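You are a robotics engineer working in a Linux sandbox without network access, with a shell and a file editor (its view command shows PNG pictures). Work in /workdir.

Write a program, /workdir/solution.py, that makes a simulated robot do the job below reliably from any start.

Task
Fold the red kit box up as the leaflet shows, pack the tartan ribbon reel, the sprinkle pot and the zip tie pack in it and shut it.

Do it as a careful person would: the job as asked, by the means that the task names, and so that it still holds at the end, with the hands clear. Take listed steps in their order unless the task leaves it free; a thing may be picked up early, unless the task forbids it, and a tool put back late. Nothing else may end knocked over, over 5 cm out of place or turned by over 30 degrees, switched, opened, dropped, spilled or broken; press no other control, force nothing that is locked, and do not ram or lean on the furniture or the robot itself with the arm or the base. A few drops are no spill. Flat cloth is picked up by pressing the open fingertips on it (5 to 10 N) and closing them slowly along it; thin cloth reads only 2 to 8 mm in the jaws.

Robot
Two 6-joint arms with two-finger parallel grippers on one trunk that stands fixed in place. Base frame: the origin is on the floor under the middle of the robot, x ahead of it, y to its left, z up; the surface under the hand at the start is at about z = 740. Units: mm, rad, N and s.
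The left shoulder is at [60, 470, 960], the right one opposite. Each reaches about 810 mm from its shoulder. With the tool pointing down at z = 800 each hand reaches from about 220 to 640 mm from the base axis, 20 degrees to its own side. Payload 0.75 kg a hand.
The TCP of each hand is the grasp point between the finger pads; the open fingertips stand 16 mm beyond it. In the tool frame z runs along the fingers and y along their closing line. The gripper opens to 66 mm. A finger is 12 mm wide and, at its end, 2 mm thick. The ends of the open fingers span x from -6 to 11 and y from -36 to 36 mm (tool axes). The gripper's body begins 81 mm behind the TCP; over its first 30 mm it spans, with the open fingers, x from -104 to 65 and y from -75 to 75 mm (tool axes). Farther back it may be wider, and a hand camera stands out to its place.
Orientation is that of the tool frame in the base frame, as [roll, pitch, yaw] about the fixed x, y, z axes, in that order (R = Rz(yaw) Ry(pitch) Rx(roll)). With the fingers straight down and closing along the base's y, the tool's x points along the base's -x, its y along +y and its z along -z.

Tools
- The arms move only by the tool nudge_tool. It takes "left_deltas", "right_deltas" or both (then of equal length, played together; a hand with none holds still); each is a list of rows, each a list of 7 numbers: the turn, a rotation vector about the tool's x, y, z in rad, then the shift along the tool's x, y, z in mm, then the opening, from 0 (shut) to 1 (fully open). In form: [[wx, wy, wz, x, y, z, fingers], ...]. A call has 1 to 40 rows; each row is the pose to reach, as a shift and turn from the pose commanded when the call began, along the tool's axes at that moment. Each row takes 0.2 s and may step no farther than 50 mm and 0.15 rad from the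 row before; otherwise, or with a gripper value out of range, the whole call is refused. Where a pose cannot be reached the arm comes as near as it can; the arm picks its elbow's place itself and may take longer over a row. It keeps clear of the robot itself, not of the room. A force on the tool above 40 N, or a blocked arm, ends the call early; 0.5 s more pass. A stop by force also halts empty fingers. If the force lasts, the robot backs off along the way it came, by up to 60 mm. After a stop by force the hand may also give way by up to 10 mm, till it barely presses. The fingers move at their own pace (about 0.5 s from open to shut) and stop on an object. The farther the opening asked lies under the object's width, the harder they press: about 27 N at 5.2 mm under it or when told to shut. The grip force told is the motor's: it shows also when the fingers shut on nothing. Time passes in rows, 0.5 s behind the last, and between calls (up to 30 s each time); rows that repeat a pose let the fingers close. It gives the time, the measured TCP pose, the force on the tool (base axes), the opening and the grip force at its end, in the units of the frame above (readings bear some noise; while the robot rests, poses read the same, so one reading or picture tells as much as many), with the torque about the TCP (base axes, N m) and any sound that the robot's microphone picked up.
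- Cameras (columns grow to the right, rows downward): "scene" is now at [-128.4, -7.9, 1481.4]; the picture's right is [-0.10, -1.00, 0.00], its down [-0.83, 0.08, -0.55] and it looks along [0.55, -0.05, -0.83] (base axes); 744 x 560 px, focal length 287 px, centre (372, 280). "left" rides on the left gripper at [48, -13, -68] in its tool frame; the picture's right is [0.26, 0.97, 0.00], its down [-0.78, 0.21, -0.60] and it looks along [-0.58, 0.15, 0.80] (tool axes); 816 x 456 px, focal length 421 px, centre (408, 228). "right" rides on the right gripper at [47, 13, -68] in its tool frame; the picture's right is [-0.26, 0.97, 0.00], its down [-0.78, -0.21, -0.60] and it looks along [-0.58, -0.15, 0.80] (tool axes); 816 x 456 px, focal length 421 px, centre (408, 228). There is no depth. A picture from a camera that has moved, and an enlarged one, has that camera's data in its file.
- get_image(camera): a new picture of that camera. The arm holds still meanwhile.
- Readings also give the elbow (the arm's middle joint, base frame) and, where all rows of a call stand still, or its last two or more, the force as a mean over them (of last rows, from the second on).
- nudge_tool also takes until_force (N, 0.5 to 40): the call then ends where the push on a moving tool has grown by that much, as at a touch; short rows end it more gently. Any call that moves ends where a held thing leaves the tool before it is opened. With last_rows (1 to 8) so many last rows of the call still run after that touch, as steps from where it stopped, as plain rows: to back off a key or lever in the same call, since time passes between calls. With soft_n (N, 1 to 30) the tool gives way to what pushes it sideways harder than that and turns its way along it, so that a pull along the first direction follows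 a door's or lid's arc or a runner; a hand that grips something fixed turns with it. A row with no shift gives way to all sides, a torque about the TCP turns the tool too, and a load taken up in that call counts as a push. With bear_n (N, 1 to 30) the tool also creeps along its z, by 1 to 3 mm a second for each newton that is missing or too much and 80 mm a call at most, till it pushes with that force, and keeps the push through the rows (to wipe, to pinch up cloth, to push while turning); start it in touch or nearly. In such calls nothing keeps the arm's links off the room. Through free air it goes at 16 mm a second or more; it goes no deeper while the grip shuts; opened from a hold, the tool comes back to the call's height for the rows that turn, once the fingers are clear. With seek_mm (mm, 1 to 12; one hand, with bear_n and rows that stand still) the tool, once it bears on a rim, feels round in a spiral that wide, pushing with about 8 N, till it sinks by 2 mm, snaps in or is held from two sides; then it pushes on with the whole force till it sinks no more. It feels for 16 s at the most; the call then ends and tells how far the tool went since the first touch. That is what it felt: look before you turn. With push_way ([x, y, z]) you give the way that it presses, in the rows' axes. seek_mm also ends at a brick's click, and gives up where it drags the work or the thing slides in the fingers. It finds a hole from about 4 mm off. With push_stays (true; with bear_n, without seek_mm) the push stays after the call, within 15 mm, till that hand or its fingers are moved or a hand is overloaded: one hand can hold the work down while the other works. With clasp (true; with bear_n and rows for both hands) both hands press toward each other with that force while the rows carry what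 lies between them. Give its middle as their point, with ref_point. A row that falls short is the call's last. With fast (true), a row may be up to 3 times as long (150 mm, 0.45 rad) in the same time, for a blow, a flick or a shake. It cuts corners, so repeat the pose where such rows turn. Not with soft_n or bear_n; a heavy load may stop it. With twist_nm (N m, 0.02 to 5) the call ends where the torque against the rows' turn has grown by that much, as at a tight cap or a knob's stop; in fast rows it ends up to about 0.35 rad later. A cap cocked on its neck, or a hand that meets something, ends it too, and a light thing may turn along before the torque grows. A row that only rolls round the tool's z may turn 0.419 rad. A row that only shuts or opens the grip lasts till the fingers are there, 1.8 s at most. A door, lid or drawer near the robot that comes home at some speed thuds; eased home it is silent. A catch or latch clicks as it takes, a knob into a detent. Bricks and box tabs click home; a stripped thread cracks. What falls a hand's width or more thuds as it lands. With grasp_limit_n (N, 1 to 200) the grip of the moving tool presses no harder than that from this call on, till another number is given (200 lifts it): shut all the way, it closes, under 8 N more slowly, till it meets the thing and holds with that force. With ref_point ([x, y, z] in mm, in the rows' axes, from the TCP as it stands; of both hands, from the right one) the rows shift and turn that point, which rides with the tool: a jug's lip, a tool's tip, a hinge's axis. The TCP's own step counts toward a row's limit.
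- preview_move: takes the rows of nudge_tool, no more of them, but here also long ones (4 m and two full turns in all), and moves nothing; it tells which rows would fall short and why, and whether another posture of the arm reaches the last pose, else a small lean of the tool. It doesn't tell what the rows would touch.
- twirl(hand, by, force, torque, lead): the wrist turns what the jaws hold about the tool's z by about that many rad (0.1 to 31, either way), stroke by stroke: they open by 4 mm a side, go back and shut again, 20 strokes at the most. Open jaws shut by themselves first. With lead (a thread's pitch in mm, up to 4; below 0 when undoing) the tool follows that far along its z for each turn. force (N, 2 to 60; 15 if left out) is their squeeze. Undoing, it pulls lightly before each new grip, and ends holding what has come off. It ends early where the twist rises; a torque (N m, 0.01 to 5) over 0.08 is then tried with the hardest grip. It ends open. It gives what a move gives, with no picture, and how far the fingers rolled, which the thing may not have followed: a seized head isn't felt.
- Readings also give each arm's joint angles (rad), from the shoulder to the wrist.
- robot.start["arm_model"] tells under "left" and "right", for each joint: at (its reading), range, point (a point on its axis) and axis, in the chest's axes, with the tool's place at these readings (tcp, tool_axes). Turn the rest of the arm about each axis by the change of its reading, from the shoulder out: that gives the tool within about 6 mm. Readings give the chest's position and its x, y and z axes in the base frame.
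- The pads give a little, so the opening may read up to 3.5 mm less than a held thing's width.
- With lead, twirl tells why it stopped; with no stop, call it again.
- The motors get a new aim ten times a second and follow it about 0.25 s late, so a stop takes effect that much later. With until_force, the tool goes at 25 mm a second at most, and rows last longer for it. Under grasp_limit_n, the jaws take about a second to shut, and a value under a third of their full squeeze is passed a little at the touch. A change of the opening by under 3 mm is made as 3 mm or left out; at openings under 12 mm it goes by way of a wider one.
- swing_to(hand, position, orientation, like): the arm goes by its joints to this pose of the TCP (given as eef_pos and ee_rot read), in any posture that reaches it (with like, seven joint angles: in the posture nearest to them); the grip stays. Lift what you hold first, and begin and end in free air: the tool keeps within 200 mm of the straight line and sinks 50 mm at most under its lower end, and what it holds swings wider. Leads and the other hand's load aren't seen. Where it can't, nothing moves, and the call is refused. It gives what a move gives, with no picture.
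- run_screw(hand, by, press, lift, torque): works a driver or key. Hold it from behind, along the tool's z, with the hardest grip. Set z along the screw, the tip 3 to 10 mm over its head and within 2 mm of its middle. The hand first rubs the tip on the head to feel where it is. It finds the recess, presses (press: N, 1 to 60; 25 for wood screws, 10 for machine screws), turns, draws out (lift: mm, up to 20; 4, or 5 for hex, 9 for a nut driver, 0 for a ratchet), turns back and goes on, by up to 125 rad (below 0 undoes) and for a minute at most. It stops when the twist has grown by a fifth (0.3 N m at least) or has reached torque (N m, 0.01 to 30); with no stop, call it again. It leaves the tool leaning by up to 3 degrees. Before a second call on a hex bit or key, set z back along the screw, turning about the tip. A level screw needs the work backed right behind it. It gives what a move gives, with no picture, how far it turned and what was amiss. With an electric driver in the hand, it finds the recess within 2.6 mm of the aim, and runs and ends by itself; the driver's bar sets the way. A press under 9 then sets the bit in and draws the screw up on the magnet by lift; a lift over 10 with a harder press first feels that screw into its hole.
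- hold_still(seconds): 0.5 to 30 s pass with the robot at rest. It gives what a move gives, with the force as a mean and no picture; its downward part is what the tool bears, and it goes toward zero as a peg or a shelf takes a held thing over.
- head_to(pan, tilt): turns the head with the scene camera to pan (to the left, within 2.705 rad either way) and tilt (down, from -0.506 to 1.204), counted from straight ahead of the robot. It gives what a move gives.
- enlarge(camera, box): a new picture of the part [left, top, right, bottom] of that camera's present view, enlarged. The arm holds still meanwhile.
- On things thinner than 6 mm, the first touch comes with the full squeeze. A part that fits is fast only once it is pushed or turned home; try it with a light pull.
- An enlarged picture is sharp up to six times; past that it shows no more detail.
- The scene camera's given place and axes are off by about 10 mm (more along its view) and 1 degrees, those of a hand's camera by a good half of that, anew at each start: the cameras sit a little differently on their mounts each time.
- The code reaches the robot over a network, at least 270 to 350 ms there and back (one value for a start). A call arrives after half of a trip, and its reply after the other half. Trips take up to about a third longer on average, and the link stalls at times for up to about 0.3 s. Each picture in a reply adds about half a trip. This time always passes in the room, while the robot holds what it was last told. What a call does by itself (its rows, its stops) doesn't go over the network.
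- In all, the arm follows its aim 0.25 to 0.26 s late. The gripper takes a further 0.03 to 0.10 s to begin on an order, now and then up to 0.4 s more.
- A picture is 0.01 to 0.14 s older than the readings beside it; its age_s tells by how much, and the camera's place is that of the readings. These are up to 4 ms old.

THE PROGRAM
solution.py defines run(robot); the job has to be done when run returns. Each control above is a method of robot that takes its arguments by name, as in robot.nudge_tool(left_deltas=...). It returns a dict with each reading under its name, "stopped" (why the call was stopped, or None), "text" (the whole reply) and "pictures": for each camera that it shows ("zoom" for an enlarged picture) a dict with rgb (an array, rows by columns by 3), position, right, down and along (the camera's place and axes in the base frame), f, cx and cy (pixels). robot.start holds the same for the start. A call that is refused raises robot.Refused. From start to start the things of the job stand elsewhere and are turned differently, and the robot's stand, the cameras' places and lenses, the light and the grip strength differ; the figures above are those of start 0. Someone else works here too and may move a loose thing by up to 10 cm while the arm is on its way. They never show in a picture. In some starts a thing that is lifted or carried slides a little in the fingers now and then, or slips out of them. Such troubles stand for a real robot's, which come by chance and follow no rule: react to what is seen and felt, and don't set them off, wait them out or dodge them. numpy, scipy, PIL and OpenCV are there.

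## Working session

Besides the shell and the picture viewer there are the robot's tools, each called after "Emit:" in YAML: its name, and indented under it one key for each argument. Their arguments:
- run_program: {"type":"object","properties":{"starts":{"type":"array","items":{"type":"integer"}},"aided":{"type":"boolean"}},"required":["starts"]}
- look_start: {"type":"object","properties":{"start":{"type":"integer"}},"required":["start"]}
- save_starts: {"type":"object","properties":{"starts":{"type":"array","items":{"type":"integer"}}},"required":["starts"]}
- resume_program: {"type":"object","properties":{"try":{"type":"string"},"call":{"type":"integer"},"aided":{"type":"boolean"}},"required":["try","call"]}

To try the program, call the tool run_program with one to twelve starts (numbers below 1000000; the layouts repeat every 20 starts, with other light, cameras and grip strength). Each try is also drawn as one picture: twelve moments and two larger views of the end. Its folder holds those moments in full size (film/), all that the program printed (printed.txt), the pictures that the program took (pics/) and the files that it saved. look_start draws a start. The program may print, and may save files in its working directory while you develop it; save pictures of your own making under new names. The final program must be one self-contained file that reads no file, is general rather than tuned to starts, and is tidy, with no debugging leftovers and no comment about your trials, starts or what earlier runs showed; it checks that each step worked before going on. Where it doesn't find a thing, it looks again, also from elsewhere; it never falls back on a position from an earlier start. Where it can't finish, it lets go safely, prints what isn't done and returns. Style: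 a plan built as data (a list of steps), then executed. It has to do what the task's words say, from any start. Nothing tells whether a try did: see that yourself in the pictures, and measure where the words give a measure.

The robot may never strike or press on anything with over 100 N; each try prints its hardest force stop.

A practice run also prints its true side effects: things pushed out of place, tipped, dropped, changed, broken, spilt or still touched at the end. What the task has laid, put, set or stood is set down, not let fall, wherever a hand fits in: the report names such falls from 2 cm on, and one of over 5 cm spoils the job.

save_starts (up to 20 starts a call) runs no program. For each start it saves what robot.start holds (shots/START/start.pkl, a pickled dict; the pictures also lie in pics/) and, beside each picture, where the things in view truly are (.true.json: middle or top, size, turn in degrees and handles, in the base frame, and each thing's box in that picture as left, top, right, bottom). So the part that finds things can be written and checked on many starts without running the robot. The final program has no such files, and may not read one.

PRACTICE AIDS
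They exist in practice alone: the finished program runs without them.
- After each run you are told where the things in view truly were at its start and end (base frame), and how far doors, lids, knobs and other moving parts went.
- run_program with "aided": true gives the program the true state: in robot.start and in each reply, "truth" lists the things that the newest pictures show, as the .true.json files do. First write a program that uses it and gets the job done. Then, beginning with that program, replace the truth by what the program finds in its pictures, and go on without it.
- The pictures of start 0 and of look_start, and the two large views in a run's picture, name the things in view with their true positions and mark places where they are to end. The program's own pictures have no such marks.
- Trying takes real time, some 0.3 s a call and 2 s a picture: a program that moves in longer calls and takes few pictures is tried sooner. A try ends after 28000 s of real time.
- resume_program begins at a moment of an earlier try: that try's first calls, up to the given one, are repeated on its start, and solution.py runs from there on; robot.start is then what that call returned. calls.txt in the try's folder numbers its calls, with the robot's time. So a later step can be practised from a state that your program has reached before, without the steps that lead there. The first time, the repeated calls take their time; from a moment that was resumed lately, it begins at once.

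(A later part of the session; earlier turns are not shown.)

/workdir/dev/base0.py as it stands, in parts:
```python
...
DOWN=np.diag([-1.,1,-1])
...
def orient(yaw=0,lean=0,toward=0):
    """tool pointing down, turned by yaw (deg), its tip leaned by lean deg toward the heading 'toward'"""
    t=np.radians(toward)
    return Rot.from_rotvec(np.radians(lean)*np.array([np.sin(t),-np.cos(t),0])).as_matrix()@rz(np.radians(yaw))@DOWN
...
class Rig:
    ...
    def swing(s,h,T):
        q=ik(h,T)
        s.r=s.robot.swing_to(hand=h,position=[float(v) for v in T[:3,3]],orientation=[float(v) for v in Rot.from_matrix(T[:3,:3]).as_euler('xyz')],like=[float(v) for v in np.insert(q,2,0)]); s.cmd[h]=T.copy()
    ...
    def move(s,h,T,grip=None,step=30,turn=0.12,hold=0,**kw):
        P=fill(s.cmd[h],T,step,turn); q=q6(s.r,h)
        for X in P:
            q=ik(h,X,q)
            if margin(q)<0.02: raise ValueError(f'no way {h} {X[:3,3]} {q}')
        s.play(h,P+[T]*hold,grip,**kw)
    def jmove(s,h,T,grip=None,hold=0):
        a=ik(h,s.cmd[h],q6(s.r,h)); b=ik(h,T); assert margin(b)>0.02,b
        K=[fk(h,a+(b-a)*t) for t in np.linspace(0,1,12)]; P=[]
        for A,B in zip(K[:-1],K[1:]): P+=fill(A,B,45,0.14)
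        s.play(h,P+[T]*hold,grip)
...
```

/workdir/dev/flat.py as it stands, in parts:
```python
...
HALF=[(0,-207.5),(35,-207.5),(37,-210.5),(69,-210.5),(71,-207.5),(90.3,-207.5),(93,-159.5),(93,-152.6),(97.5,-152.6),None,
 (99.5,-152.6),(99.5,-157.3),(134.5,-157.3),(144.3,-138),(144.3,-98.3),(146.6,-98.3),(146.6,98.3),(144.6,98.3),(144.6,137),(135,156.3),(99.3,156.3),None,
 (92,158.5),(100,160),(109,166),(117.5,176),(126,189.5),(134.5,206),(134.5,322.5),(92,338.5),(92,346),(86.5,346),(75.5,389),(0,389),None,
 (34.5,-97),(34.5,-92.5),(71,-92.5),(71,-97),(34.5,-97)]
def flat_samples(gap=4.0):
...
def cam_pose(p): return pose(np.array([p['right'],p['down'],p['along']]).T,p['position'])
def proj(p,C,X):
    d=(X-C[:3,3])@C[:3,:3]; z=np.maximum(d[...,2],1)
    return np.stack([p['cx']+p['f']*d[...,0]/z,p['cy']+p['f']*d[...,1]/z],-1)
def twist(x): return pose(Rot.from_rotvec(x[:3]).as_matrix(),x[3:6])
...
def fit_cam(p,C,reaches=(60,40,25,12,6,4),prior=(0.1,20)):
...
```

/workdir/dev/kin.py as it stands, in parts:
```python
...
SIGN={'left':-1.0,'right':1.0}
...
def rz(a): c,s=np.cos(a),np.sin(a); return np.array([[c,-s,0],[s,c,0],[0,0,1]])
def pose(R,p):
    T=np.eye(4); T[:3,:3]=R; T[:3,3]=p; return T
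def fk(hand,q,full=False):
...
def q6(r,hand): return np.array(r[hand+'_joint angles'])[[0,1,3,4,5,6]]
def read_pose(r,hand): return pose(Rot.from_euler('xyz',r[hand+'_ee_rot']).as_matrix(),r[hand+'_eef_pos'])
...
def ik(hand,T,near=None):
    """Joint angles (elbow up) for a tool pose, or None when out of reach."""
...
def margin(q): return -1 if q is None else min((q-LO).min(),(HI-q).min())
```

View /workdir/pics/m.png

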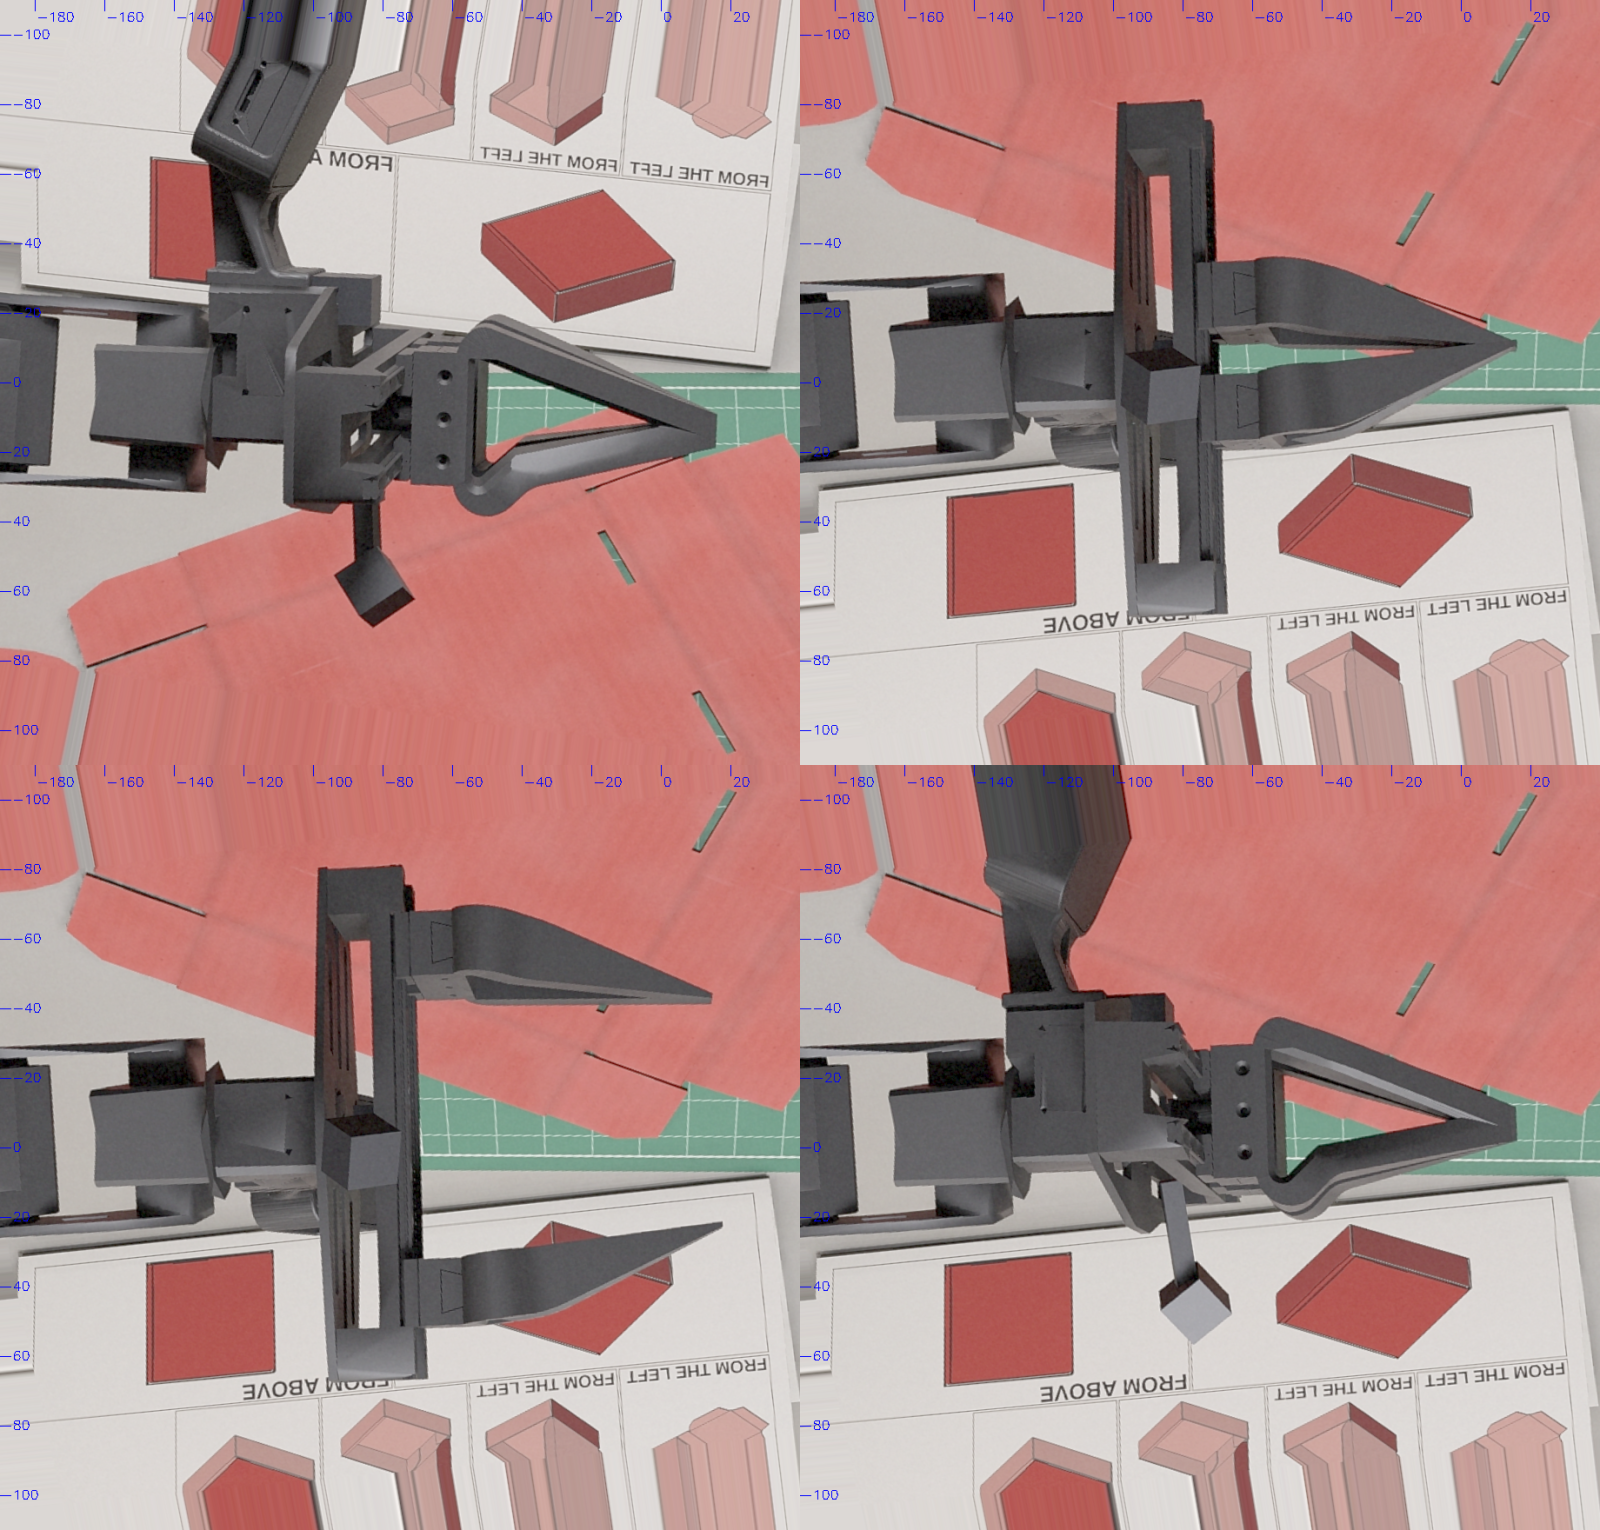

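```bash
cd /workdir; cat > dev/e3.py <<'EOF'
def run(robot):
    g=Rig(robot); h='right'; out=[]
    g.swing('left',pose(DOWN,[330,480,1050]))
    def rep(tag):
        qc=ik(h,g.cmd[h]); qr=ik(h,read_pose(g.r,h)); out.append((tag,qc,qr,g.r[h+'_wrist_force']))
        print(tag,(1000*(qr-qc)).round(0),(np.array(g.r[h+'_eef_pos'])-g.cmd[h][:3,3]).round(1),g.r[h+'_wrist_force'])
    for P in ([330,-300,850],[450,-80,820]):
        T=pose(DOWN,P); g.swing(h,T); rep('swing')
        for i in range(2): g.r=robot.hold_still(seconds=1); rep('still')
        q0=ik(h,T)
        for sg in (1,-1):
            for a in (0.004,0.004,0.008,0.016,0.03):
                q0=q0+sg*a*np.array([1,-1,-1,1,1,1]); g.move(h,fk(h,q0)); rep(f'{sg*a:+.3f}')
            for i in range(2): g.r=robot.hold_still(seconds=1.5); rep('still')
    pickle.dump(out,open('servo.pkl','wb'))
EOF
cat dev/kin.py dev/base0.py dev/e3.py > solution.py
```

```text
(no output)
```

Emit:
run_program:
  starts: [14]

```text
start 14: the program ran to its end; ended at 54 s after 35 calls; force stops 0; side effects: none; picture: runs/006_start14/film.png
truly, at the start (base frame, mm): red kit box middle [374.0, -83.0, 741.0], turned -180.0 degrees; tartan ribbon reel middle [309.0, 228.0, 756.0], turned -92.0 degrees; red kit box inside top [374.0, -85.0, 743.0], turned -180.0 degrees; sprinkle pot middle [394.0, 225.0, 757.0], turned -92.0 degrees; zip tie pack middle [479.0, 222.0, 754.0], turned -92.0 degrees; towel middle [480.0, 433.0, 761.0], its own corners [[614.0, 447.0, 742.0], [541.0, 495.0, 741.0], [345.0, 369.0, 763.0], [471.0, 448.0, 783.0]], 21% lying open; trims tray middle [399.0, 225.0, 746.0], turned -92.0 degrees; red kit box front wall middle [373.0, 44.0, 741.0], turned to -0.0 degrees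 (shut 90.0, open 0.0); red kit box right side middle [252.0, -84.0, 741.0], turned to 0.0 degrees (shut 90.0, open 0.0); red kit box wall top middle [373.0, 73.0, 741.0], turned to -0.0 degrees (shut 90.0, open 0.0); red kit box right front ear middle [251.0, 44.0, 741.0], turned to -0.0 degrees (shut 90.0, open 0.0); red kit box left side middle [496.0, -83.0, 741.0], turned to 0.0 degrees (shut 90.0, open 0.0); red kit box inner wall middle [373.0, 101.0, 741.0], turned to 0.0 degrees (shut 90.0, open 0.0); red kit box back wall middle [375.0, -211.0, 741.0], turned to -0.0 degrees (shut 90.0, open 0.0); red kit box left front ear middle [495.0, 45.0, 741.0], turned to -0.0 degrees (shut 90.0, open 0.0); red kit box right back ear middle [253.0, -211.0, 741.0], turned to 0.0 degrees (shut 90.0, open 0.0)
truly, at the end (base frame, mm): red kit box middle [374.0, -83.0, 741.0], turned -180.0 degrees; tartan ribbon reel middle [309.0, 228.0, 756.0], turned -92.0 degrees; red kit box inside top [374.0, -85.0, 743.0], turned -180.0 degrees; sprinkle pot middle [394.0, 225.0, 757.0], turned -92.0 degrees; zip tie pack middle [479.0, 222.0, 754.0], turned -92.0 degrees; red kit box left side middle [496.0, -83.0, 741.0], turned to 0.0 degrees (shut 90.0, open 0.0); red kit box left front ear middle [495.0, 45.0, 741.0], turned to -0.0 degrees (shut 90.0, open 0.0); red kit box left back ear middle [497.0, -209.0, 741.0], turned to 0.0 degrees (shut 90.0, open 0.0); red kit box front wall middle [373.0, 44.0, 741.0], turned to -0.0 degrees (shut 90.0, open 0.0); red kit box back wall middle [375.0, -211.0, 741.0], turned to -0.0 degrees (shut 90.0, open 0.0); red kit box wall top middle [373.0, 73.0, 741.0], turned to -0.0 degrees (shut 90.0, open 0.0); red kit box right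 side middle [252.0, -84.0, 741.0], turned to 0.0 degrees (shut 90.0, open 0.0); red kit box inner wall middle [373.0, 101.0, 741.0], turned to 0.0 degrees (shut 90.0, open 0.0); leaflet middle [682.0, -47.0, 873.0], turned -91.0 degrees; red kit box right front ear middle [251.0, 44.0, 741.0], turned to -0.0 degrees (shut 90.0, open 0.0); red kit box right back ear middle [253.0, -211.0, 741.0], turned to 0.0 degrees (shut 90.0, open 0.0)
truly, parts that move: red kit box front wall turns from 90 (shut) to 0 (open) degrees: -0 at the start, -0 to -0 on the way, -0 at the end; red kit box right side turns from 90 (shut) to 0 (open) degrees: 0 at the start, 0 to 0 on the way, 0 at the end; red kit box wall top turns from 90 (shut) to 0 (open) degrees: -0 at the start, -0 to -0 on the way, -0 at the end; red kit box right front ear turns from 90 (shut) to 0 (open) degrees: -0 at the start, -0 to -0 on the way, -0 at the end; red kit box left side turns from 90 (shut) to 0 (open) degrees: 0 at the start, 0 to 0 on the way, 0 at the end; red kit box inner wall turns from 90 (shut) to 0 (open) degrees: 0 at the start, 0 to 0 on the way, 0 at the end; red kit box back wall turns from 90 (shut) to 0 (open) degrees: -0 at the start, -0 to -0 on the way, -0 at the end; red kit box left front ear turns from 90 (shut) to 0 (open) degrees: -0 at the start, -0 to -0 on the way, -0 at the end
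swing [ 2. 31. -4.  4.  4. -0.] [-2.9 -0.6 -9.1] [6.7, 4.9, -2.4]
still [ 1. 30. -2.  4.  3. -1.] [-3.2 -1.  -9.1] [7.1, 5.3, -1.7]
still [ 0. 30. -1.  3.  3. -2.] [-3.3 -1.3 -9.2] [5.8, 4.0, -2.6]
+0.004 [-3. 33.  3. -2. -0. -4.] [ -3.5  -3.6 -11.2] [2.9, 0.7, -6.1]
+0.004 [ 1. 34.  6. -5.  1.  0.] [ -5.   -3.8 -12. ] [-1.2, -1.1, -6.2]
+0.008 [ 1. 30. 12. -7. -4.  3.] [ -5.6  -4.7 -12.4] [0.2, -0.8, -6.7]
+0.016 [-1. 32. 12. -3. -2.  0.] [ -5.8  -4.7 -13.2] [-0.5, -1.3, -6.7]
+0.030 [-1. 30. 14. -0. -1.  0.] [ -5.9  -4.6 -13.4] [0.8, -0.2, -5.0]
still [-0. 26. 13. -1. -1. -1.] [ -5.2  -4.  -11.8] [3.7, 0.8, -3.0]
still [ 1. 25. 12. -2. -2.  1.] [ -5.   -3.8 -11.4] [3.2, 1.8, -3.2]
-0.004 [ 3. 20.  9.  3. -2.  2.] [-4.6 -1.3 -8.8] [4.6, 4.6, -1.2]
-0.004 [ 6. 17.  4. -1.  1.  8.] [-3.8 -0.2 -6.8] [3.3, 3.4, -1.0]
-0.008 [ 6.  9.  2.  1. -0.  4.] [-2.5  0.9 -3.4] [1.9, 2.7, 2.3]
-0.016 [ 5.  1. -1.  5.  3.  1.] [-1.7  1.8 -0. ] [1.1, 1.3, 3.4]
-0.030 [ 5. -3.  2.  5.  4.  1.] [-2.4  1.5  0.5] [1.3, 1.9, 4.3]
still [4. 1. 2. 3. 4. 0.] [-2.4  0.6 -0.8] [0.7, 1.0, 3.5]
still [4. 1. 4. 3. 2. 0.] [-2.7  0.3 -1.2] [-0.2, -0.1, 3.6]
swing [-4.  5. 19.  2. -7. -3.] [-2.4 -4.7 -8.3] [-11.2, -12.2, 0.7]
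still [-3. 10.  8.  2. -1. -3.] [-1.6 -3.6 -7.8] [-10.7, -10.4, 1.1]
still [-3. 11.  6.  2.  0. -4.] [-1.5 -3.4 -7.7] [-8.9, -10.1, 0.5]
+0.004 [-4. 13. 13. -1. -5. -4.] [ -1.7  -4.9 -11. ] [-2.6, -3.1, -0.3]
+0.004 [-5. 20. 10. -0.  0. -6.] [ -2.   -6.2 -13.8] [-8.6, -8.6, -0.1]
+0.008 [-5. 26.  7. -1.  2. -9.] [ -2.2  -6.2 -16.5] [-6.3, -7.7, -2.1]
+0.016 [-3. 43.  7. -2. -0. -3.] [ -3.5  -6.8 -25.9] [-4.1, -4.2, -3.6]
+0.030 [-2. 55.  4. -2.  2. -5.] [ -3.7  -6.1 -31.7] [-0.8, -0.5, -6.0]
still [-2. 51.  4.  0.  3. -5.] [ -3.6  -5.6 -29.6] [2.6, 2.7, -4.8]
still [-2. 50.  3.  1.  3. -6.] [ -3.6  -5.3 -28.7] [3.7, 3.9, -4.4]
-0.004 [ 1. 46. -3.  5.  5. -5.] [ -4.2  -2.7 -24.8] [7.0, 7.7, -2.5]
-0.004 [ 4. 41. -6.  3.  6.  1.] [ -4.6  -1.4 -21.2] [4.6, 5.4, -0.8]
-0.008 [ 4. 32. -2.  2.  4.  3.] [ -4.4  -0.9 -17. ] [8.6, 10.0, 0.2]
-0.016 [ 1. 15. -1.  6.  1.  2.] [-2.7 -0.2 -8.4] [0.8, 1.5, 0.9]
-0.030 [ 2.  8. -4.  6.  7. -1.] [-2.7  0.8 -3.5] [1.5, 3.5, 3.6]
still [ 3. 10. -3.  5.  6. -0.] [-2.9  0.5 -4.5] [2.1, 1.1, 3.1]
still [ 2. 10. -0.  6.  5. -2.] [-3.  -0.1 -5.2] [0.3, 0.5, 3.1]
```

```bash
cd /workdir; cat > dev/e4.py <<'EOF'
import time
def run(robot):
    g=Rig(robot); out=[]; rng=np.random.default_rng(1); t0=time.time()
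    PK={'left':pose(DOWN,[330,480,1000]),'right':pose(DOWN,[330,-560,1000])}
    for h in SIGN: g.swing(h,PK[h])
    for h in SIGN:
        s=SIGN[h]
        for n in range(10):
            while True:
                T=pose(orient(rng.uniform(-90,90),rng.uniform(0,50),rng.uniform(0,360)),[rng.uniform(250,480),-s*rng.uniform(0,400),rng.uniform(880,930)])
                q=ik(h,T)
                if margin(q)>0.2 and q[4]>0.4 and 250<(T@[0,0,-200,1])[0]<450 and q[2]>0.55: break
            g.jmove(h,T)
            d=rng.choice([-1,1],6)
            for k,sg in enumerate((1,-1,-1)):
                q1=q+sg*d*np.array([.04,.075,.06,.05,.05,.05])*(1 if k<2 else .4)
                g.move(h,fk(h,q1),step=12); qr=ik(h,read_pose(g.r,h),q1)
                out.append((h,q1,qr,sg*d,g.r[h+'_wrist_force'],g.r[h+'_torque'])); q=q1
        g.jmove(h,PK[h])
    pickle.dump(out,open('servo.pkl','wb')); print(t0,time.time())
EOF
cat dev/kin.py dev/base0.py dev/e4.py > solution.py
```

```text
(no output)
```

Emit:
run_program:
  starts: [5,19]

```text
start 5: the program ran to its end; ended at 181 s after 84 calls; force stops 0; side effects: none; picture: runs/007_start5/film.png
truly, at the start (base frame, mm): red kit box middle [429.0, -118.0, 741.0], turned -174.0 degrees; tartan ribbon reel middle [328.0, 184.0, 756.0], turned -83.0 degrees; red kit box inside top [429.0, -119.0, 743.0], turned -174.0 degrees; sprinkle pot middle [412.0, 195.0, 757.0], turned -83.0 degrees; zip tie pack middle [497.0, 206.0, 754.0], turned -83.0 degrees; trims tray middle [417.0, 196.0, 746.0], turned -83.0 degrees; red kit box inner wall middle [409.0, 66.0, 741.0], turned to 0.0 degrees (shut 90.0, open 0.0); red kit box right side middle [307.0, -131.0, 741.0], turned to 0.0 degrees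 (shut 90.0, open 0.0); red kit box right front ear middle [294.0, -4.0, 741.0], turned to -0.0 degrees (shut 90.0, open 0.0); red kit box wall top middle [412.0, 37.0, 741.0], turned to -0.0 degrees (shut 90.0, open 0.0); towel middle [530.0, 384.0, 761.0], its own corners [[664.0, 398.0, 742.0], [591.0, 445.0, 741.0], [395.0, 319.0, 763.0], [520.0, 398.0, 783.0]], 21% lying open; red kit box front wall middle [415.0, 9.0, 741.0], turned to -0.0 degrees (shut 90.0, open 0.0); red kit box right back ear middle [321.0, -257.0, 741.0], turned to 0.0 degrees (shut 90.0, open 0.0); red kit box left front ear middle [536.0, 22.0, 741.0], turned to -0.0 degrees (shut 90.0, open 0.0); red kit box back wall middle [442.0, -244.0, 741.0], turned to -0.0 degrees (shut 90.0, open 0.0); red kit box left side middle [550.0, -105.0, 741.0], turned to 0.0 degrees (shut 90.0, open 0.0)
truly, at the end (base frame, mm): red kit box middle [429.0, -118.0, 741.0], turned -174.0 degrees; tartan ribbon reel middle [328.0, 184.0, 756.0], turned -83.0 degrees; red kit box inside top [429.0, -119.0, 743.0], turned -174.0 degrees; sprinkle pot middle [412.0, 195.0, 757.0], turned -83.0 degrees; zip tie pack middle [497.0, 206.0, 754.0], turned -83.0 degrees; red kit box lid flap middle [467.0, -483.0, 741.0], turned to 0.0 degrees (shut 90.0, open 0.0); red kit box right lid wing middle [344.0, -381.0, 741.0], turned to 0.0 degrees (shut 90.0, open 0.0); towel middle [530.0, 384.0, 761.0], its own corners [[664.0, 398.0, 742.0], [591.0, 445.0, 741.0], [395.0, 319.0, 763.0], [520.0, 398.0, 783.0]], 21% lying open; red kit box lid middle [455.0, -366.0, 741.0], turned to 0.0 degrees (shut 90.0, open 0.0); red t-shirt middle [575.0, -753.0, 772.0], its own corners (two of the hem, then the upper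 outer ends) [[570.0, -674.0, 741.0], [578.0, -746.0, 741.0], [476.0, -802.0, 741.0], [652.0, -698.0, 741.0]], the middle of its top edge [552.0, -837.0, 745.0], 21% lying open; red kit box right back ear middle [321.0, -257.0, 741.0], turned to 0.0 degrees (shut 90.0, open 0.0); trims tray middle [417.0, 196.0, 746.0], turned -83.0 degrees; red kit box left lid wing middle [567.0, -357.0, 741.0], turned to 0.0 degrees (shut 90.0, open 0.0); red kit box back wall middle [442.0, -244.0, 741.0], turned to -0.0 degrees (shut 90.0, open 0.0)
truly, parts that move: red kit box inner wall turns from 90 (shut) to 0 (open) degrees: 0 at the start, 0 to 0 on the way, 0 at the end; red kit box right side turns from 90 (shut) to 0 (open) degrees: 0 at the start, 0 to 0 on the way, 0 at the end; red kit box right front ear turns from 90 (shut) to 0 (open) degrees: -0 at the start, -0 to -0 on the way, -0 at the end; red kit box wall top turns from 90 (shut) to 0 (open) degrees: -0 at the start, -0 to -0 on the way, -0 at the end; red kit box front wall turns from 90 (shut) to 0 (open) degrees: -0 at the start, -0 to -0 on the way, -0 at the end; red kit box right back ear turns from 90 (shut) to 0 (open) degrees: 0 at the start, 0 to 0 on the way, 0 at the end; red kit box left front ear turns from 90 (shut) to 0 (open) degrees: -0 at the start, -0 to -0 on the way, -0 at the end; red kit box back wall turns from 90 (shut) to 0 (open) degrees: -0 at the start, -0 to -0 on the way, -0 at the end
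1798741328.1517596 1798741456.5714793

start 19: the program ran to its end; ended at 176 s after 84 calls; force stops 0; side effects: none; picture: runs/007_start19/film.png
truly, at the start (base frame, mm): red kit box middle [439.0, -287.0, 741.0], turned 179.0 degrees; tartan ribbon reel middle [375.0, 73.0, 756.0], turned -87.0 degrees; red kit box inside top [439.0, -289.0, 743.0], turned 179.0 degrees; sprinkle pot middle [460.0, 77.0, 757.0], turned -87.0 degrees; zip tie pack middle [544.0, 81.0, 754.0], turned -87.0 degrees; red kit box back wall middle [436.0, -414.0, 741.0], turned to -0.0 degrees (shut 90.0, open 0.0); red kit box left back ear middle [558.0, -417.0, 741.0], turned to 0.0 degrees (shut 90.0, open 0.0); red kit box lid middle [432.0, -536.0, 741.0], turned to 0.0 degrees (shut 90.0, open 0.0); red kit box right back ear middle [314.0, -411.0, 741.0], turned to 0.0 degrees (shut 90.0, open 0.0); red kit box left side middle [561.0, -290.0, 741.0], turned to 0.0 degrees (shut 90.0, open 0.0); red kit box left lid wing middle [545.0, -543.0, 741.0], turned to 0.0 degrees (shut 90.0, open 0.0); red kit box right side middle [317.0, -284.0, 741.0], turned to 0.0 degrees (shut 90.0, open 0.0); trims tray middle [465.0, 77.0, 746.0], turned -87.0 degrees; leaflet middle [707.0, -277.0, 873.0], turned -90.0 degrees; red kit box right lid wing middle [320.0, -537.0, 741.0], turned to 0.0 degrees (shut 90.0, open 0.0); red kit box right front ear middle [320.0, -156.0, 741.0], turned to -0.0 degrees (shut 90.0, open 0.0)
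truly, at the end (base frame, mm): red kit box middle [439.0, -287.0, 741.0], turned 179.0 degrees; tartan ribbon reel middle [375.0, 73.0, 756.0], turned -87.0 degrees; red kit box inside top [439.0, -289.0, 743.0], turned 179.0 degrees; sprinkle pot middle [460.0, 77.0, 757.0], turned -87.0 degrees; zip tie pack middle [544.0, 81.0, 754.0], turned -87.0 degrees; red kit box right lid wing middle [320.0, -537.0, 741.0], turned to 0.0 degrees (shut 90.0, open 0.0); red kit box lid middle [432.0, -536.0, 741.0], turned to 0.0 degrees (shut 90.0, open 0.0); red kit box lid flap middle [429.0, -654.0, 741.0], turned to 0.0 degrees (shut 90.0, open 0.0); red kit box right back ear middle [314.0, -411.0, 741.0], turned to 0.0 degrees (shut 90.0, open 0.0); red kit box back wall middle [436.0, -414.0, 741.0], turned to -0.0 degrees (shut 90.0, open 0.0); red kit box left lid wing middle [545.0, -543.0, 741.0], turned to 0.0 degrees (shut 90.0, open 0.0); towel middle [530.0, 283.0, 761.0], its own corners [[664.0, 297.0, 742.0], [591.0, 345.0, 741.0], [395.0, 219.0, 763.0], [521.0, 298.0, 783.0]], 21% lying open; red kit box left back ear middle [558.0, -417.0, 741.0], turned to 0.0 degrees (shut 90.0, open 0.0); red kit box right side middle [317.0, -284.0, 741.0], turned to 0.0 degrees (shut 90.0, open 0.0); red kit box left side middle [561.0, -290.0, 741.0], turned to 0.0 degrees (shut 90.0, open 0.0); red t-shirt middle [574.0, -853.0, 772.0], its own corners (two of the hem, then the upper outer ends) [[570.0, -774.0, 741.0], [578.0, -846.0, 741.0], [476.0, -902.0, 741.0], [651.0, -798.0, 741.0]], the middle of its top edge [551.0, -937.0, 745.0], 21% lying open
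truly, parts that move: red kit box back wall turns from 90 (shut) to 0 (open) degrees: -0 at the start, -0 to -0 on the way, -0 at the end; red kit box left back ear turns from 90 (shut) to 0 (open) degrees: 0 at the start, 0 to 0 on the way, 0 at the end; red kit box lid turns from 90 (shut) to 0 (open) degrees: 0 at the start, 0 to 0 on the way, 0 at the end; red kit box right back ear turns from 90 (shut) to 0 (open) degrees: 0 at the start, 0 to 0 on the way, 0 at the end; red kit box left side turns from 90 (shut) to 0 (open) degrees: 0 at the start, 0 to 0 on the way, 0 at the end; red kit box left lid wing turns from 90 (shut) to 0 (open) degrees: 0 at the start, 0 to 0 on the way, 0 at the end; red kit box right side turns from 90 (shut) to 0 (open) degrees: 0 at the start, 0 to 0 on the way, 0 at the end; red kit box right lid wing turns from 90 (shut) to 0 (open) degrees: 0 at the start, 0 to 0 on the way, 0 at the end
1798741326.7560055 1798741453.1031697
```

```bash
cd /workdir; cat > dev/t6.py <<'EOF'
import sys; sys.path.insert(0,'dev')
from kin import *
import pickle
np.set_printoptions(suppress=True,linewidth=200,precision=2)
def levers(h,q):
    T,o,a=fk(h,q,True); g=np.array([0,0,-1.])
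    C=[(o[2],2),(o[3],4),(T[:3,3]-110*T[:3,2]-8*T[:3,0],6)]
    return np.array([[np.cross(c-o[j],g)@a[j]/1000 if j<n else 0 for c,n in C] for j in range(6)])
for run in('007_start5','007_start19'):
    D=pickle.load(open(f'runs/{run}/servo.pkl','rb'))
    for hand in SIGN:
        d=[x for x in D if x[0]==hand]
        E=np.array([1000*(x[2]-x[1]) for x in d]); S=np.array([x[3] for x in d]); Lv=np.array([levers(x[0],x[2]) for x in d])
        tau=Lv@np.array([0.9,0.55,0.9])*9.81
        print(run,hand)
        for j in range(6):
            t=tau[:,j]; A=np.c_[t,-S[:,j],-S[:,j]*np.abs(t)] if j in(1,2,3,4) else np.c_[-S[:,j]]
            c=np.linalg.lstsq(A,E[:,j],rcond=None)[0]; r=E[:,j]-A@c
            print('  ',j,c,'rms',r.std().round(1),'max',np.abs(r).max().round(1),'tau',t.min().round(2),t.max().round(2))
        if hand=='left' and run.endswith('5'):
            o=np.argsort(tau[:,1]); print(np.c_[tau[o,1],S[o,1],E[o,1]].T)
EOF
python3 dev/t6.py
```

```text
007_start5 left
   0 [3.26] rms 3.6 max 8.7 tau 0.0 0.0
   1 [ 2.82 16.16  0.6 ] rms 3.8 max 9.4 tau 3.27 10.36
   2 [ 1.5   8.95 -0.31] rms 4.4 max 12.7 tau 2.94 4.23
   3 [ 9.13  2.4  -0.54] rms 2.4 max 4.9 tau -0.27 0.6
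   4 [4.31 3.81 0.63] rms 4.1 max 8.2 tau -0.54 0.18
   5 [3.14] rms 4.4 max 12.5 tau -0.05 0.04
[[ 3.27  3.29  3.33  4.53  4.71  5.06  5.7   5.72  5.74  5.76  5.88  6.07  6.11  6.16  6.21  6.47  6.49  6.68  6.78  6.85  6.98  7.29  7.35  7.35  9.26  9.34  9.49 10.19 10.27 10.36]
 [ 1.   -1.   -1.   -1.   -1.    1.   -1.   -1.   -1.    1.   -1.   -1.    1.   -1.    1.   -1.   -1.    1.    1.    1.    1.   -1.    1.   -1.   -1.   -1.    1.   -1.   -1.    1.  ]
 [-7.84 26.41 29.74 35.81 32.48  4.44 38.84 38.79 33.93 -1.19 34.9  36.52 -8.16 40.97  1.91 33.52 34.42 -7.65  0.54 -3.51  1.21 41.94  1.94 43.65 56.   47.93  4.8  45.28 46.67  3.65]]
007_start5 right
   0 [2.92] rms 2.2 max 5.7 tau 0.0 0.0
   1 [ 2.85 12.39  0.98] rms 3.9 max 11.0 tau 2.83 10.59
   2 [ 1.5  12.43 -0.69] rms 6.6 max 24.4 tau 2.98 4.48
   3 [10.23  3.37  2.79] rms 2.4 max 6.4 tau -0.36 0.33
   4 [ 2.16  5.5  -2.34] rms 4.0 max 14.8 tau -0.48 0.32
   5 [3.1] rms 3.2 max 6.5 tau -0.04 0.03
007_start19 left
   0 [3.03] rms 2.0 max 4.2 tau 0.0 0.0
   1 [ 3.04 10.93  1.37] rms 2.1 max 5.8 tau 3.27 10.35
   2 [ 1.06 -1.7   2.63] rms 3.9 max 9.2 tau 2.95 4.23
   3 [8.65 2.92 0.07] rms 1.5 max 3.6 tau -0.27 0.6
   4 [ 4.18  5.44 -1.37] rms 3.6 max 10.5 tau -0.54 0.18
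   5 [4.46] rms 4.1 max 7.3 tau -0.05 0.04
007_start19 right
   0 [2.84] rms 1.9 max 3.9 tau 0.0 0.0
   1 [ 2.74 12.37  0.9 ] rms 4.0 max 15.8 tau 2.8 10.58
   2 [2.1  5.72 0.67] rms 7.2 max 26.6 tau 2.98 4.49
   3 [8.8  3.52 3.26] rms 2.1 max 4.9 tau -0.36 0.33
   4 [12.39  6.9  -9.31] rms 4.8 max 13.9 tau -0.49 0.32
   5 [2.91] rms 3.9 max 7.2 tau -0.04 0.03
```

```bash
cd /workdir
cat > dev/rig.py <<'EOF'
import pickle,base64
np.set_printoptions(suppress=True,linewidth=200)
def inv(T):
    o=np.eye(4); o[:3,:3]=T[:3,:3].T; o[:3,3]=-T[:3,:3].T@T[:3,3]; return o
DOWN=np.diag([-1.,1,-1])
def rotvec(R): return Rot.from_matrix(R).as_rotvec()
def orient(yaw=0,lean=0,toward=0):
    t=np.radians(toward)
    return Rot.from_rotvec(np.radians(lean)*np.array([np.sin(t),-np.cos(t),0])).as_matrix()@rz(np.radians(yaw))@DOWN
def between(A,B,t): return pose(A[:3,:3]@Rot.from_rotvec(rotvec(A[:3,:3].T@B[:3,:3])*t).as_matrix(),A[:3,3]+(B[:3,3]-A[:3,3])*t)
def steps(A,B,step,turn): return int(max(1,np.ceil(np.linalg.norm(B[:3,3]-A[:3,3])/step-1e-6),np.ceil(np.linalg.norm(rotvec(A[:3,:3].T@B[:3,:3]))/turn)))
def fill(A,B,step,turn):
    n=steps(A,B,step,turn); return [between(A,B,k/n) for k in range(1,n+1)]
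def project(p,X):
    d=np.asarray(X)-p['position']; z=d@p['along']
    return np.stack([p['cx']+p['f']*(d@p['right'])/z,p['cy']+p['f']*(d@p['down'])/z],-1)
def weight(h,q):
    T,o,a=fk(h,q,True); lev=lambda c,j:(a[j,1]*(c[0]-o[j,0])-a[j,0]*(c[1]-o[j,1]))*9.81e-3
    C=[(0.9,o[2],2),(0.55,o[3],4),(0.9,T[:3,3]-110*T[:3,2]-8*T[:3,0],6)]
    return np.array([sum(m*lev(c,j) for m,c,n in C if j<n) for j in range(6)])
SAG=np.array([0,2.85,1.5,9,5,0])*1e-3; BAND=np.array([3,12.5,8,3,5,3.3])*1e-3; BANDL=np.array([0,1.,0,0,0,0])*1e-3
KNOWN=None
class Arm:
    def __init__(s,h,r):
        s.h=h; s.cmd=read_pose(r,h); s.q=ik(h,s.cmd); s.way=np.zeros(6); s.grip=1.0
        s.offs=np.zeros(6); s.mount0=inv(s.cmd)@cam_pose(r['pictures'][h]); s.mount=s.mount0.copy()
    def goal(s): return fk(s.h,s.q+s.offs)
    def command(s,q):
        s.way=np.clip(s.way+(q-s.q)/0.0015,-1,1); s.q=q; t=weight(s.h,q)
        return fk(s.h,q-SAG*t+s.way*(BAND+BANDL*np.abs(t)))
class Rig:
    def __init__(s,robot,state=None):
        s.robot=robot; s.r=robot.start; s.log=[]; s.n=0
        if state: s.__dict__.update(state); return
        s.arm={h:Arm(h,s.r) for h in SIGN}; s.scene0={k:v for k,v in s.r['pictures']['scene'].items() if k!='rgb'}
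    def mark(s,name):
        st={k:v for k,v in s.__dict__.items() if k not in('robot','r','log')}; st['arm']={h:a.__dict__ for h,a in s.arm.items()}
        pickle.dump(st,open(f'state_{name}.pkl','wb')); print('MARK',name,s.n)
    def call(s,name,**kw):
        r=getattr(s.robot,name)(**kw); s.n+=1
        if 't' in r:
            s.r=r
            extra=[l for l in r['text'].split('\n') if not l.startswith(('t:','left_','right_','chest','head')) and 'joints allow' not in l]
            if extra: print('  #',s.n,extra)
        return r
    def where(s,h):
        a=s.arm[h]; q=ik(h,read_pose(s.r,h),q6(s.r,h)); q=q6(s.r,h) if q is None else q
        return fk(h,q+a.offs)
    def swing(s,h,T):
        a=s.arm[h]; q=ik(h,T)-a.offs; C=a.command(q)
        s.call('swing_to',hand=h,position=[float(v) for v in C[:3,3]],orientation=[float(v) for v in Rot.from_matrix(C[:3,:3]).as_euler('xyz')],like=[float(v) for v in np.insert(q,2,0)]); a.cmd=C
    def play(s,paths,grips={},**kw):
        n=max(len(P) for P in paths.values()); C={}; G={}
        for h,P in paths.items():
            a=s.arm[h]; qs=[]; q=a.q+a.offs
            for T in P:
                q=ik(h,T,q)
                if margin(q)<0.03: raise ValueError(f'no way {h} {T[:3,3]} {q}')
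                qs.append(q-a.offs)
            C[h]=[a.command(q) for q in qs]; C[h]+=[C[h][-1]]*(n-len(P))
            g=grips.get(h,a.grip); G[h]=list(g)+[g[-1]]*(n-len(g)) if np.ndim(g) else [g]*n; a.grip=G[h][-1]
        rows=[]; last={h:s.arm[h].cmd for h in C}
        for k in range(n):
            m=max(steps(last[h],C[h][k],48,0.145) for h in C)
            for j in range(1,m+1): rows.append({h:(between(last[h],C[h][k],j/m),G[h][k]) for h in C})
            last={h:C[h][k] for h in C}
        for k in range(0,len(rows),40):
            args={}
            for h in C:
                I=inv(s.arm[h].cmd); R=[]
                for row in rows[k:k+40]:
                    D=I@row[h][0]; R.append([*map(float,rotvec(D[:3,:3])),*map(float,D[:3,3]),float(row[h][1])])
                args[h+'_deltas']=R; s.arm[h].cmd=row[h][0]
            s.call('nudge_tool',**args,**kw)
            if s.r['stopped']: print('stopped',s.r['stopped']); return
    def path(s,h,Ts,step=20,turn=0.1):
        P=[]; A=s.arm[h].goal()
        for T in Ts: P+=fill(A,T,step,turn); A=T
        return P
    def move(s,h,Ts,grip=None,step=20,turn=0.1,hold=0,**kw):
        if not isinstance(Ts,list): Ts=[Ts]
        s.play({h:s.path(h,Ts,step,turn)+[Ts[-1]]*hold},{} if grip is None else {h:grip},**kw)
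    def jpath(s,h,T):
        a=s.arm[h].q+s.arm[h].offs; b=ik(h,T); assert margin(b)>0.03,b
        n=int(np.ceil(max(np.abs(b-a).max()/0.11,np.linalg.norm(T[:3,3]-fk(h,a)[:3,3])/38,steps(fk(h,a),T,38,0.125))))
        return [fk(h,a+(b-a)*k/n) for k in range(1,n+1)]
    def jmove(s,h,T,grip=None,hold=0): s.play({h:s.jpath(h,T)+[T]*hold},{} if grip is None else {h:grip})
    def shot(s,cam,tag='',box=None):
        r=s.call('get_image',camera=cam) if box is None else s.call('enlarge',camera=cam,box=[int(v) for v in box])
        p=list(r['pictures'].values())[0]
        s.log.append(dict(tag=tag,cam=cam,box=box,pic=p,r={k:v for k,v in s.r.items() if k not in('pictures','text')},truth=r.get('truth'),n=s.n))
        return p
    def zoom(s,X,half,tag=''):
        c=project(s.scene0,X); half=half*s.scene0['f']/np.linalg.norm(X-s.scene0['position'])
        c=np.clip(c,[half,half*.75],[744-half,560-half*.75])
        return s.shot('scene',tag,[c[0]-half,c[1]-half*.75,c[0]+half,c[1]+half*.75])
    def save(s): pickle.dump(s.log,open('log.pkl','wb'))
def restore(robot):
    st=pickle.loads(base64.b64decode(STATE)); arms={}
    for h,d in st['arm'].items(): arms[h]=Arm.__new__(Arm); arms[h].__dict__.update(d)
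    st['arm']=arms; return Rig(robot,st)
EOF
cat > dev/cal.py <<'EOF'
PARK={'left':pose(DOWN,[330,480,1000]),'right':pose(DOWN,[330,-560,1000])}
def boxpose(x): return pose(rz(x[2]),[x[0],x[1],740])
def solve_cal(g,views,x0):
    P,N=flat_samples(2.0); sg=np.r_[15,15,.03,np.tile(np.r_[[.02]*6,[.01]*3,[4]*3],2)]
    def cam(x,h,q):
        y=x[3:15] if h=='left' else x[15:]
        return fk(h,q+y[:6])@g.arm[h].mount0@twist(y[6:])
    def f(x):
        I=inv(boxpose(x))
        return np.concatenate([((proj(p,I@cam(x,h,q),P[i])-m)*n).sum(1)*np.sqrt(12/len(i)) for h,p,q,(i,m,n) in views]+[(x-x0)/sg*0.7])
    o=least_squares(f,x0,x_scale=sg); x=o.x; g.B=boxpose(x)
    for h,y in(('left',x[3:15]),('right',x[15:])): g.arm[h].offs=y[:6]; g.arm[h].mount=g.arm[h].mount0@twist(y[6:])
    return x,np.sqrt(np.mean(o.fun**2)*len(o.fun)/12/len(views))
def calibrate(g,b0):
    x0=np.r_[b0,np.zeros(24)]; g.B=boxpose(x0); views=[]
    for h in SIGN: g.swing(h,PARK[h])
    g.flatview=g.zoom((g.B@[0,90,0,1])[:3],360,'flat')
    for h in('right','left'):
        a=g.arm[h]; sgn=SIGN[h]
        for yaw,lean,tw,z,tx,ty in[(0,20,180,930,0,-100),(80,0,0,860,60,-150),(40,35,90,830,-90,-150),(-60,25,0,840,-90,-150),(-70,25,180,820,90,-150),(0,35,-90,820,90,-150),(30,30,180,800,110,-150),(10,30,45,800,-110,-150)]:
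            R=orient(yaw*sgn,lean,tw*sgn); al=R@a.mount0[:3,2]; hit=(g.B@[tx,ty,0,1])[:3]
            c=R@a.mount0[:3,3]; p=hit-al*(740-z-c[2])/al[2]-c; T=pose(R,p); q=ik(h,T)
            if margin(q)<0.1 or q[2]<0.4: print('skip',h,yaw,lean,tw); continue
            up=lambda T:pose(T[:3,:3],[*T[:2,3],max(T[2,3],880)])
            P=g.path(h,[up(a.goal())],35); A=ik(h,P[-1]); Bq=ik(h,up(T)); n=int(np.abs(A-Bq).max()/0.11)+1
            P+=[fk(h,A+(Bq-A)*k/n) for k in range(1,n+1)]+fill(up(T),T,25,.1)+[T]*2
            g.play({h:P}); p=g.shot(h,'cal')
            q=ik(h,cam_pose(p)@inv(a.mount0),q6(g.r,h)); o=fit_cam(p,inv(g.B)@fk(h,q+a.offs)@a.mount)
            if o is None or o[2]>0.6: print('bad view'); continue
            views.append((h,p,q,o[1])); x,rms=solve_cal(g,views,x0)
            print(h,len(o[1][0]),round(rms,2),(g.where(h)[:3,3]-T[:3,3]).round(1))
        g.move(h,up(a.goal())); g.jmove(h,PARK[h])
    print('box',x[:2].round(1),np.degrees(x[2]).round(2))
    for y in(x[3:15],x[15:]): print(np.degrees(y[:9]).round(2),y[9:].round(1))
    p=g.flatview; o=fit_cam(p,inv(g.B)@cam_pose(p),prior=(0.02,10)); g.scene=g.B@o[0]; del g.flatview
EOF
cat > dev/e5.py <<'EOF'
def run(robot):
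    g=Rig(robot); b=[t for t in robot.start['truth'] if t['name']=='red kit box'][0]
    try: calibrate(g,[b['centre'][0],b['centre'][1],np.radians(b['yaw'])]); g.mark('cal')
    finally: g.save()
EOF
cat > mk.sh <<'EOF'
#!/bin/bash
# mk.sh main.py [state.pkl]
cd /workdir
( cat dev/kin.py dev/flat.py dev/rig.py dev/cal.py dev/tools.py 2>/dev/null; if [ -n "$2" ]; then echo "STATE='$(base64 -w0 $2)'"; fi; cat $1 ) > solution.py
python3 -m py_compile solution.py
EOF
chmod +x mk.sh; touch dev/tools.py; ./mk.sh dev/e5.py
```

```text
(no output)
```

Emit:
run_program:
  starts: [14]
  aided: true

```text
start 14: the program ran to its end; ended at 73 s after 27 calls; force stops 0; side effects: none; picture: runs/008_start14/film.png
truly, at the start (base frame, mm): red kit box middle [374.0, -83.0, 741.0], turned -180.0 degrees; tartan ribbon reel middle [309.0, 228.0, 756.0], turned -92.0 degrees; red kit box inside top [374.0, -85.0, 743.0], turned -180.0 degrees; sprinkle pot middle [394.0, 225.0, 757.0], turned -92.0 degrees; zip tie pack middle [479.0, 222.0, 754.0], turned -92.0 degrees; towel middle [480.0, 433.0, 761.0], its own corners [[614.0, 447.0, 742.0], [541.0, 495.0, 741.0], [345.0, 369.0, 763.0], [471.0, 448.0, 783.0]], 21% lying open; trims tray middle [399.0, 225.0, 746.0], turned -92.0 degrees; red kit box front wall middle [373.0, 44.0, 741.0], turned to -0.0 degrees (shut 90.0, open 0.0); red kit box right side middle [252.0, -84.0, 741.0], turned to 0.0 degrees (shut 90.0, open 0.0); red kit box wall top middle [373.0, 73.0, 741.0], turned to -0.0 degrees (shut 90.0, open 0.0); red kit box right front ear middle [251.0, 44.0, 741.0], turned to -0.0 degrees (shut 90.0, open 0.0); red kit box left side middle [496.0, -83.0, 741.0], turned to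 0.0 degrees (shut 90.0, open 0.0); red kit box inner wall middle [373.0, 101.0, 741.0], turned to 0.0 degrees (shut 90.0, open 0.0); red kit box back wall middle [375.0, -211.0, 741.0], turned to -0.0 degrees (shut 90.0, open 0.0); red kit box left front ear middle [495.0, 45.0, 741.0], turned to -0.0 degrees (shut 90.0, open 0.0); red kit box right back ear middle [253.0, -211.0, 741.0], turned to 0.0 degrees (shut 90.0, open 0.0)
truly, at the end (base frame, mm): red kit box middle [374.0, -83.0, 741.0], turned -180.0 degrees; tartan ribbon reel middle [309.0, 228.0, 756.0], turned -92.0 degrees; red kit box inside top [374.0, -85.0, 743.0], turned -180.0 degrees; sprinkle pot middle [394.0, 225.0, 757.0], turned -92.0 degrees; zip tie pack middle [479.0, 222.0, 754.0], turned -92.0 degrees; towel middle [480.0, 433.0, 761.0], its own corners [[614.0, 447.0, 742.0], [541.0, 495.0, 741.0], [345.0, 369.0, 763.0], [471.0, 448.0, 783.0]], 21% lying open; red kit box lid flap middle [376.0, -450.0, 741.0], turned to 0.0 degrees (shut 90.0, open 0.0); red t-shirt middle [524.0, -703.0, 772.0], its own corners (two of the hem, then the upper outer ends) [[520.0, -624.0, 741.0], [528.0, -696.0, 741.0], [426.0, -752.0, 741.0], [601.0, -648.0, 741.0]], the middle of its top edge [501.0, -787.0, 745.0], 21% lying open; red kit box right lid wing middle [263.0, -337.0, 741.0], turned to 0.0 degrees (shut 90.0, open 0.0); red kit box lid middle [375.0, -333.0, 741.0], turned to 0.0 degrees (shut 90.0, open 0.0); trims tray middle [399.0, 225.0, 746.0], turned -92.0 degrees; red kit box left lid wing middle [488.0, -335.0, 741.0], turned to 0.0 degrees (shut 90.0, open 0.0); red kit box back wall middle [375.0, -211.0, 741.0], turned to -0.0 degrees (shut 90.0, open 0.0); red kit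 box right back ear middle [253.0, -211.0, 741.0], turned to 0.0 degrees (shut 90.0, open 0.0)
truly, parts that move: red kit box front wall turns from 90 (shut) to 0 (open) degrees: -0 at the start, -0 to -0 on the way, -0 at the end; red kit box right side turns from 90 (shut) to 0 (open) degrees: 0 at the start, 0 to 0 on the way, 0 at the end; red kit box wall top turns from 90 (shut) to 0 (open) degrees: -0 at the start, -0 to -0 on the way, -0 at the end; red kit box right front ear turns from 90 (shut) to 0 (open) degrees: -0 at the start, -0 to -0 on the way, -0 at the end; red kit box left side turns from 90 (shut) to 0 (open) degrees: 0 at the start, 0 to 0 on the way, 0 at the end; red kit box inner wall turns from 90 (shut) to 0 (open) degrees: 0 at the start, 0 to 0 on the way, 0 at the end; red kit box back wall turns from 90 (shut) to 0 (open) degrees: -0 at the start, -0 to -0 on the way, -0 at the end; red kit box left front ear turns from 90 (shut) to 0 (open) degrees: -0 at the start, -0 to -0 on the way, -0 at the end
skip right 0 20 180
right 228 0.32 [-0.1 -1.  -5. ]
right 194 0.3 [ 2.9 -1.8 -1.9]
skip right -60 25 0
skip right -70 25 180
skip right 0 35 -90
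skip right 30 30 180
right 143 0.39 [-0.2  2.3  1.7]
left 344 0.39 [ 1.4  2.6 -3.4]
left 388 0.39 [-1.4 -0.1 -1.6]
left 387 0.41 [-2.8 -0.9 -2.5]
left 209 0.41 [-1.6  0.2  1.7]
left 166 0.45 [ 1.5  0.7 -2.4]
skip left 0 35 -90
left 92 0.48 [ 1.6 -0.1  0.5]
left 170 0.54 [-0.3  0.7 -1.7]
box [374.5 -81.6] -179.85
[ 0.59  0.36 -0.18 -1.37 -0.27  1.12 -0.3   0.1  -0.3 ] [1.  1.4 0.2]
[-0.35  0.35 -0.14  0.85 -0.23 -0.9   0.62 -0.21 -0.37] [-2.8  1.2  3.3]
MARK cal 27
```

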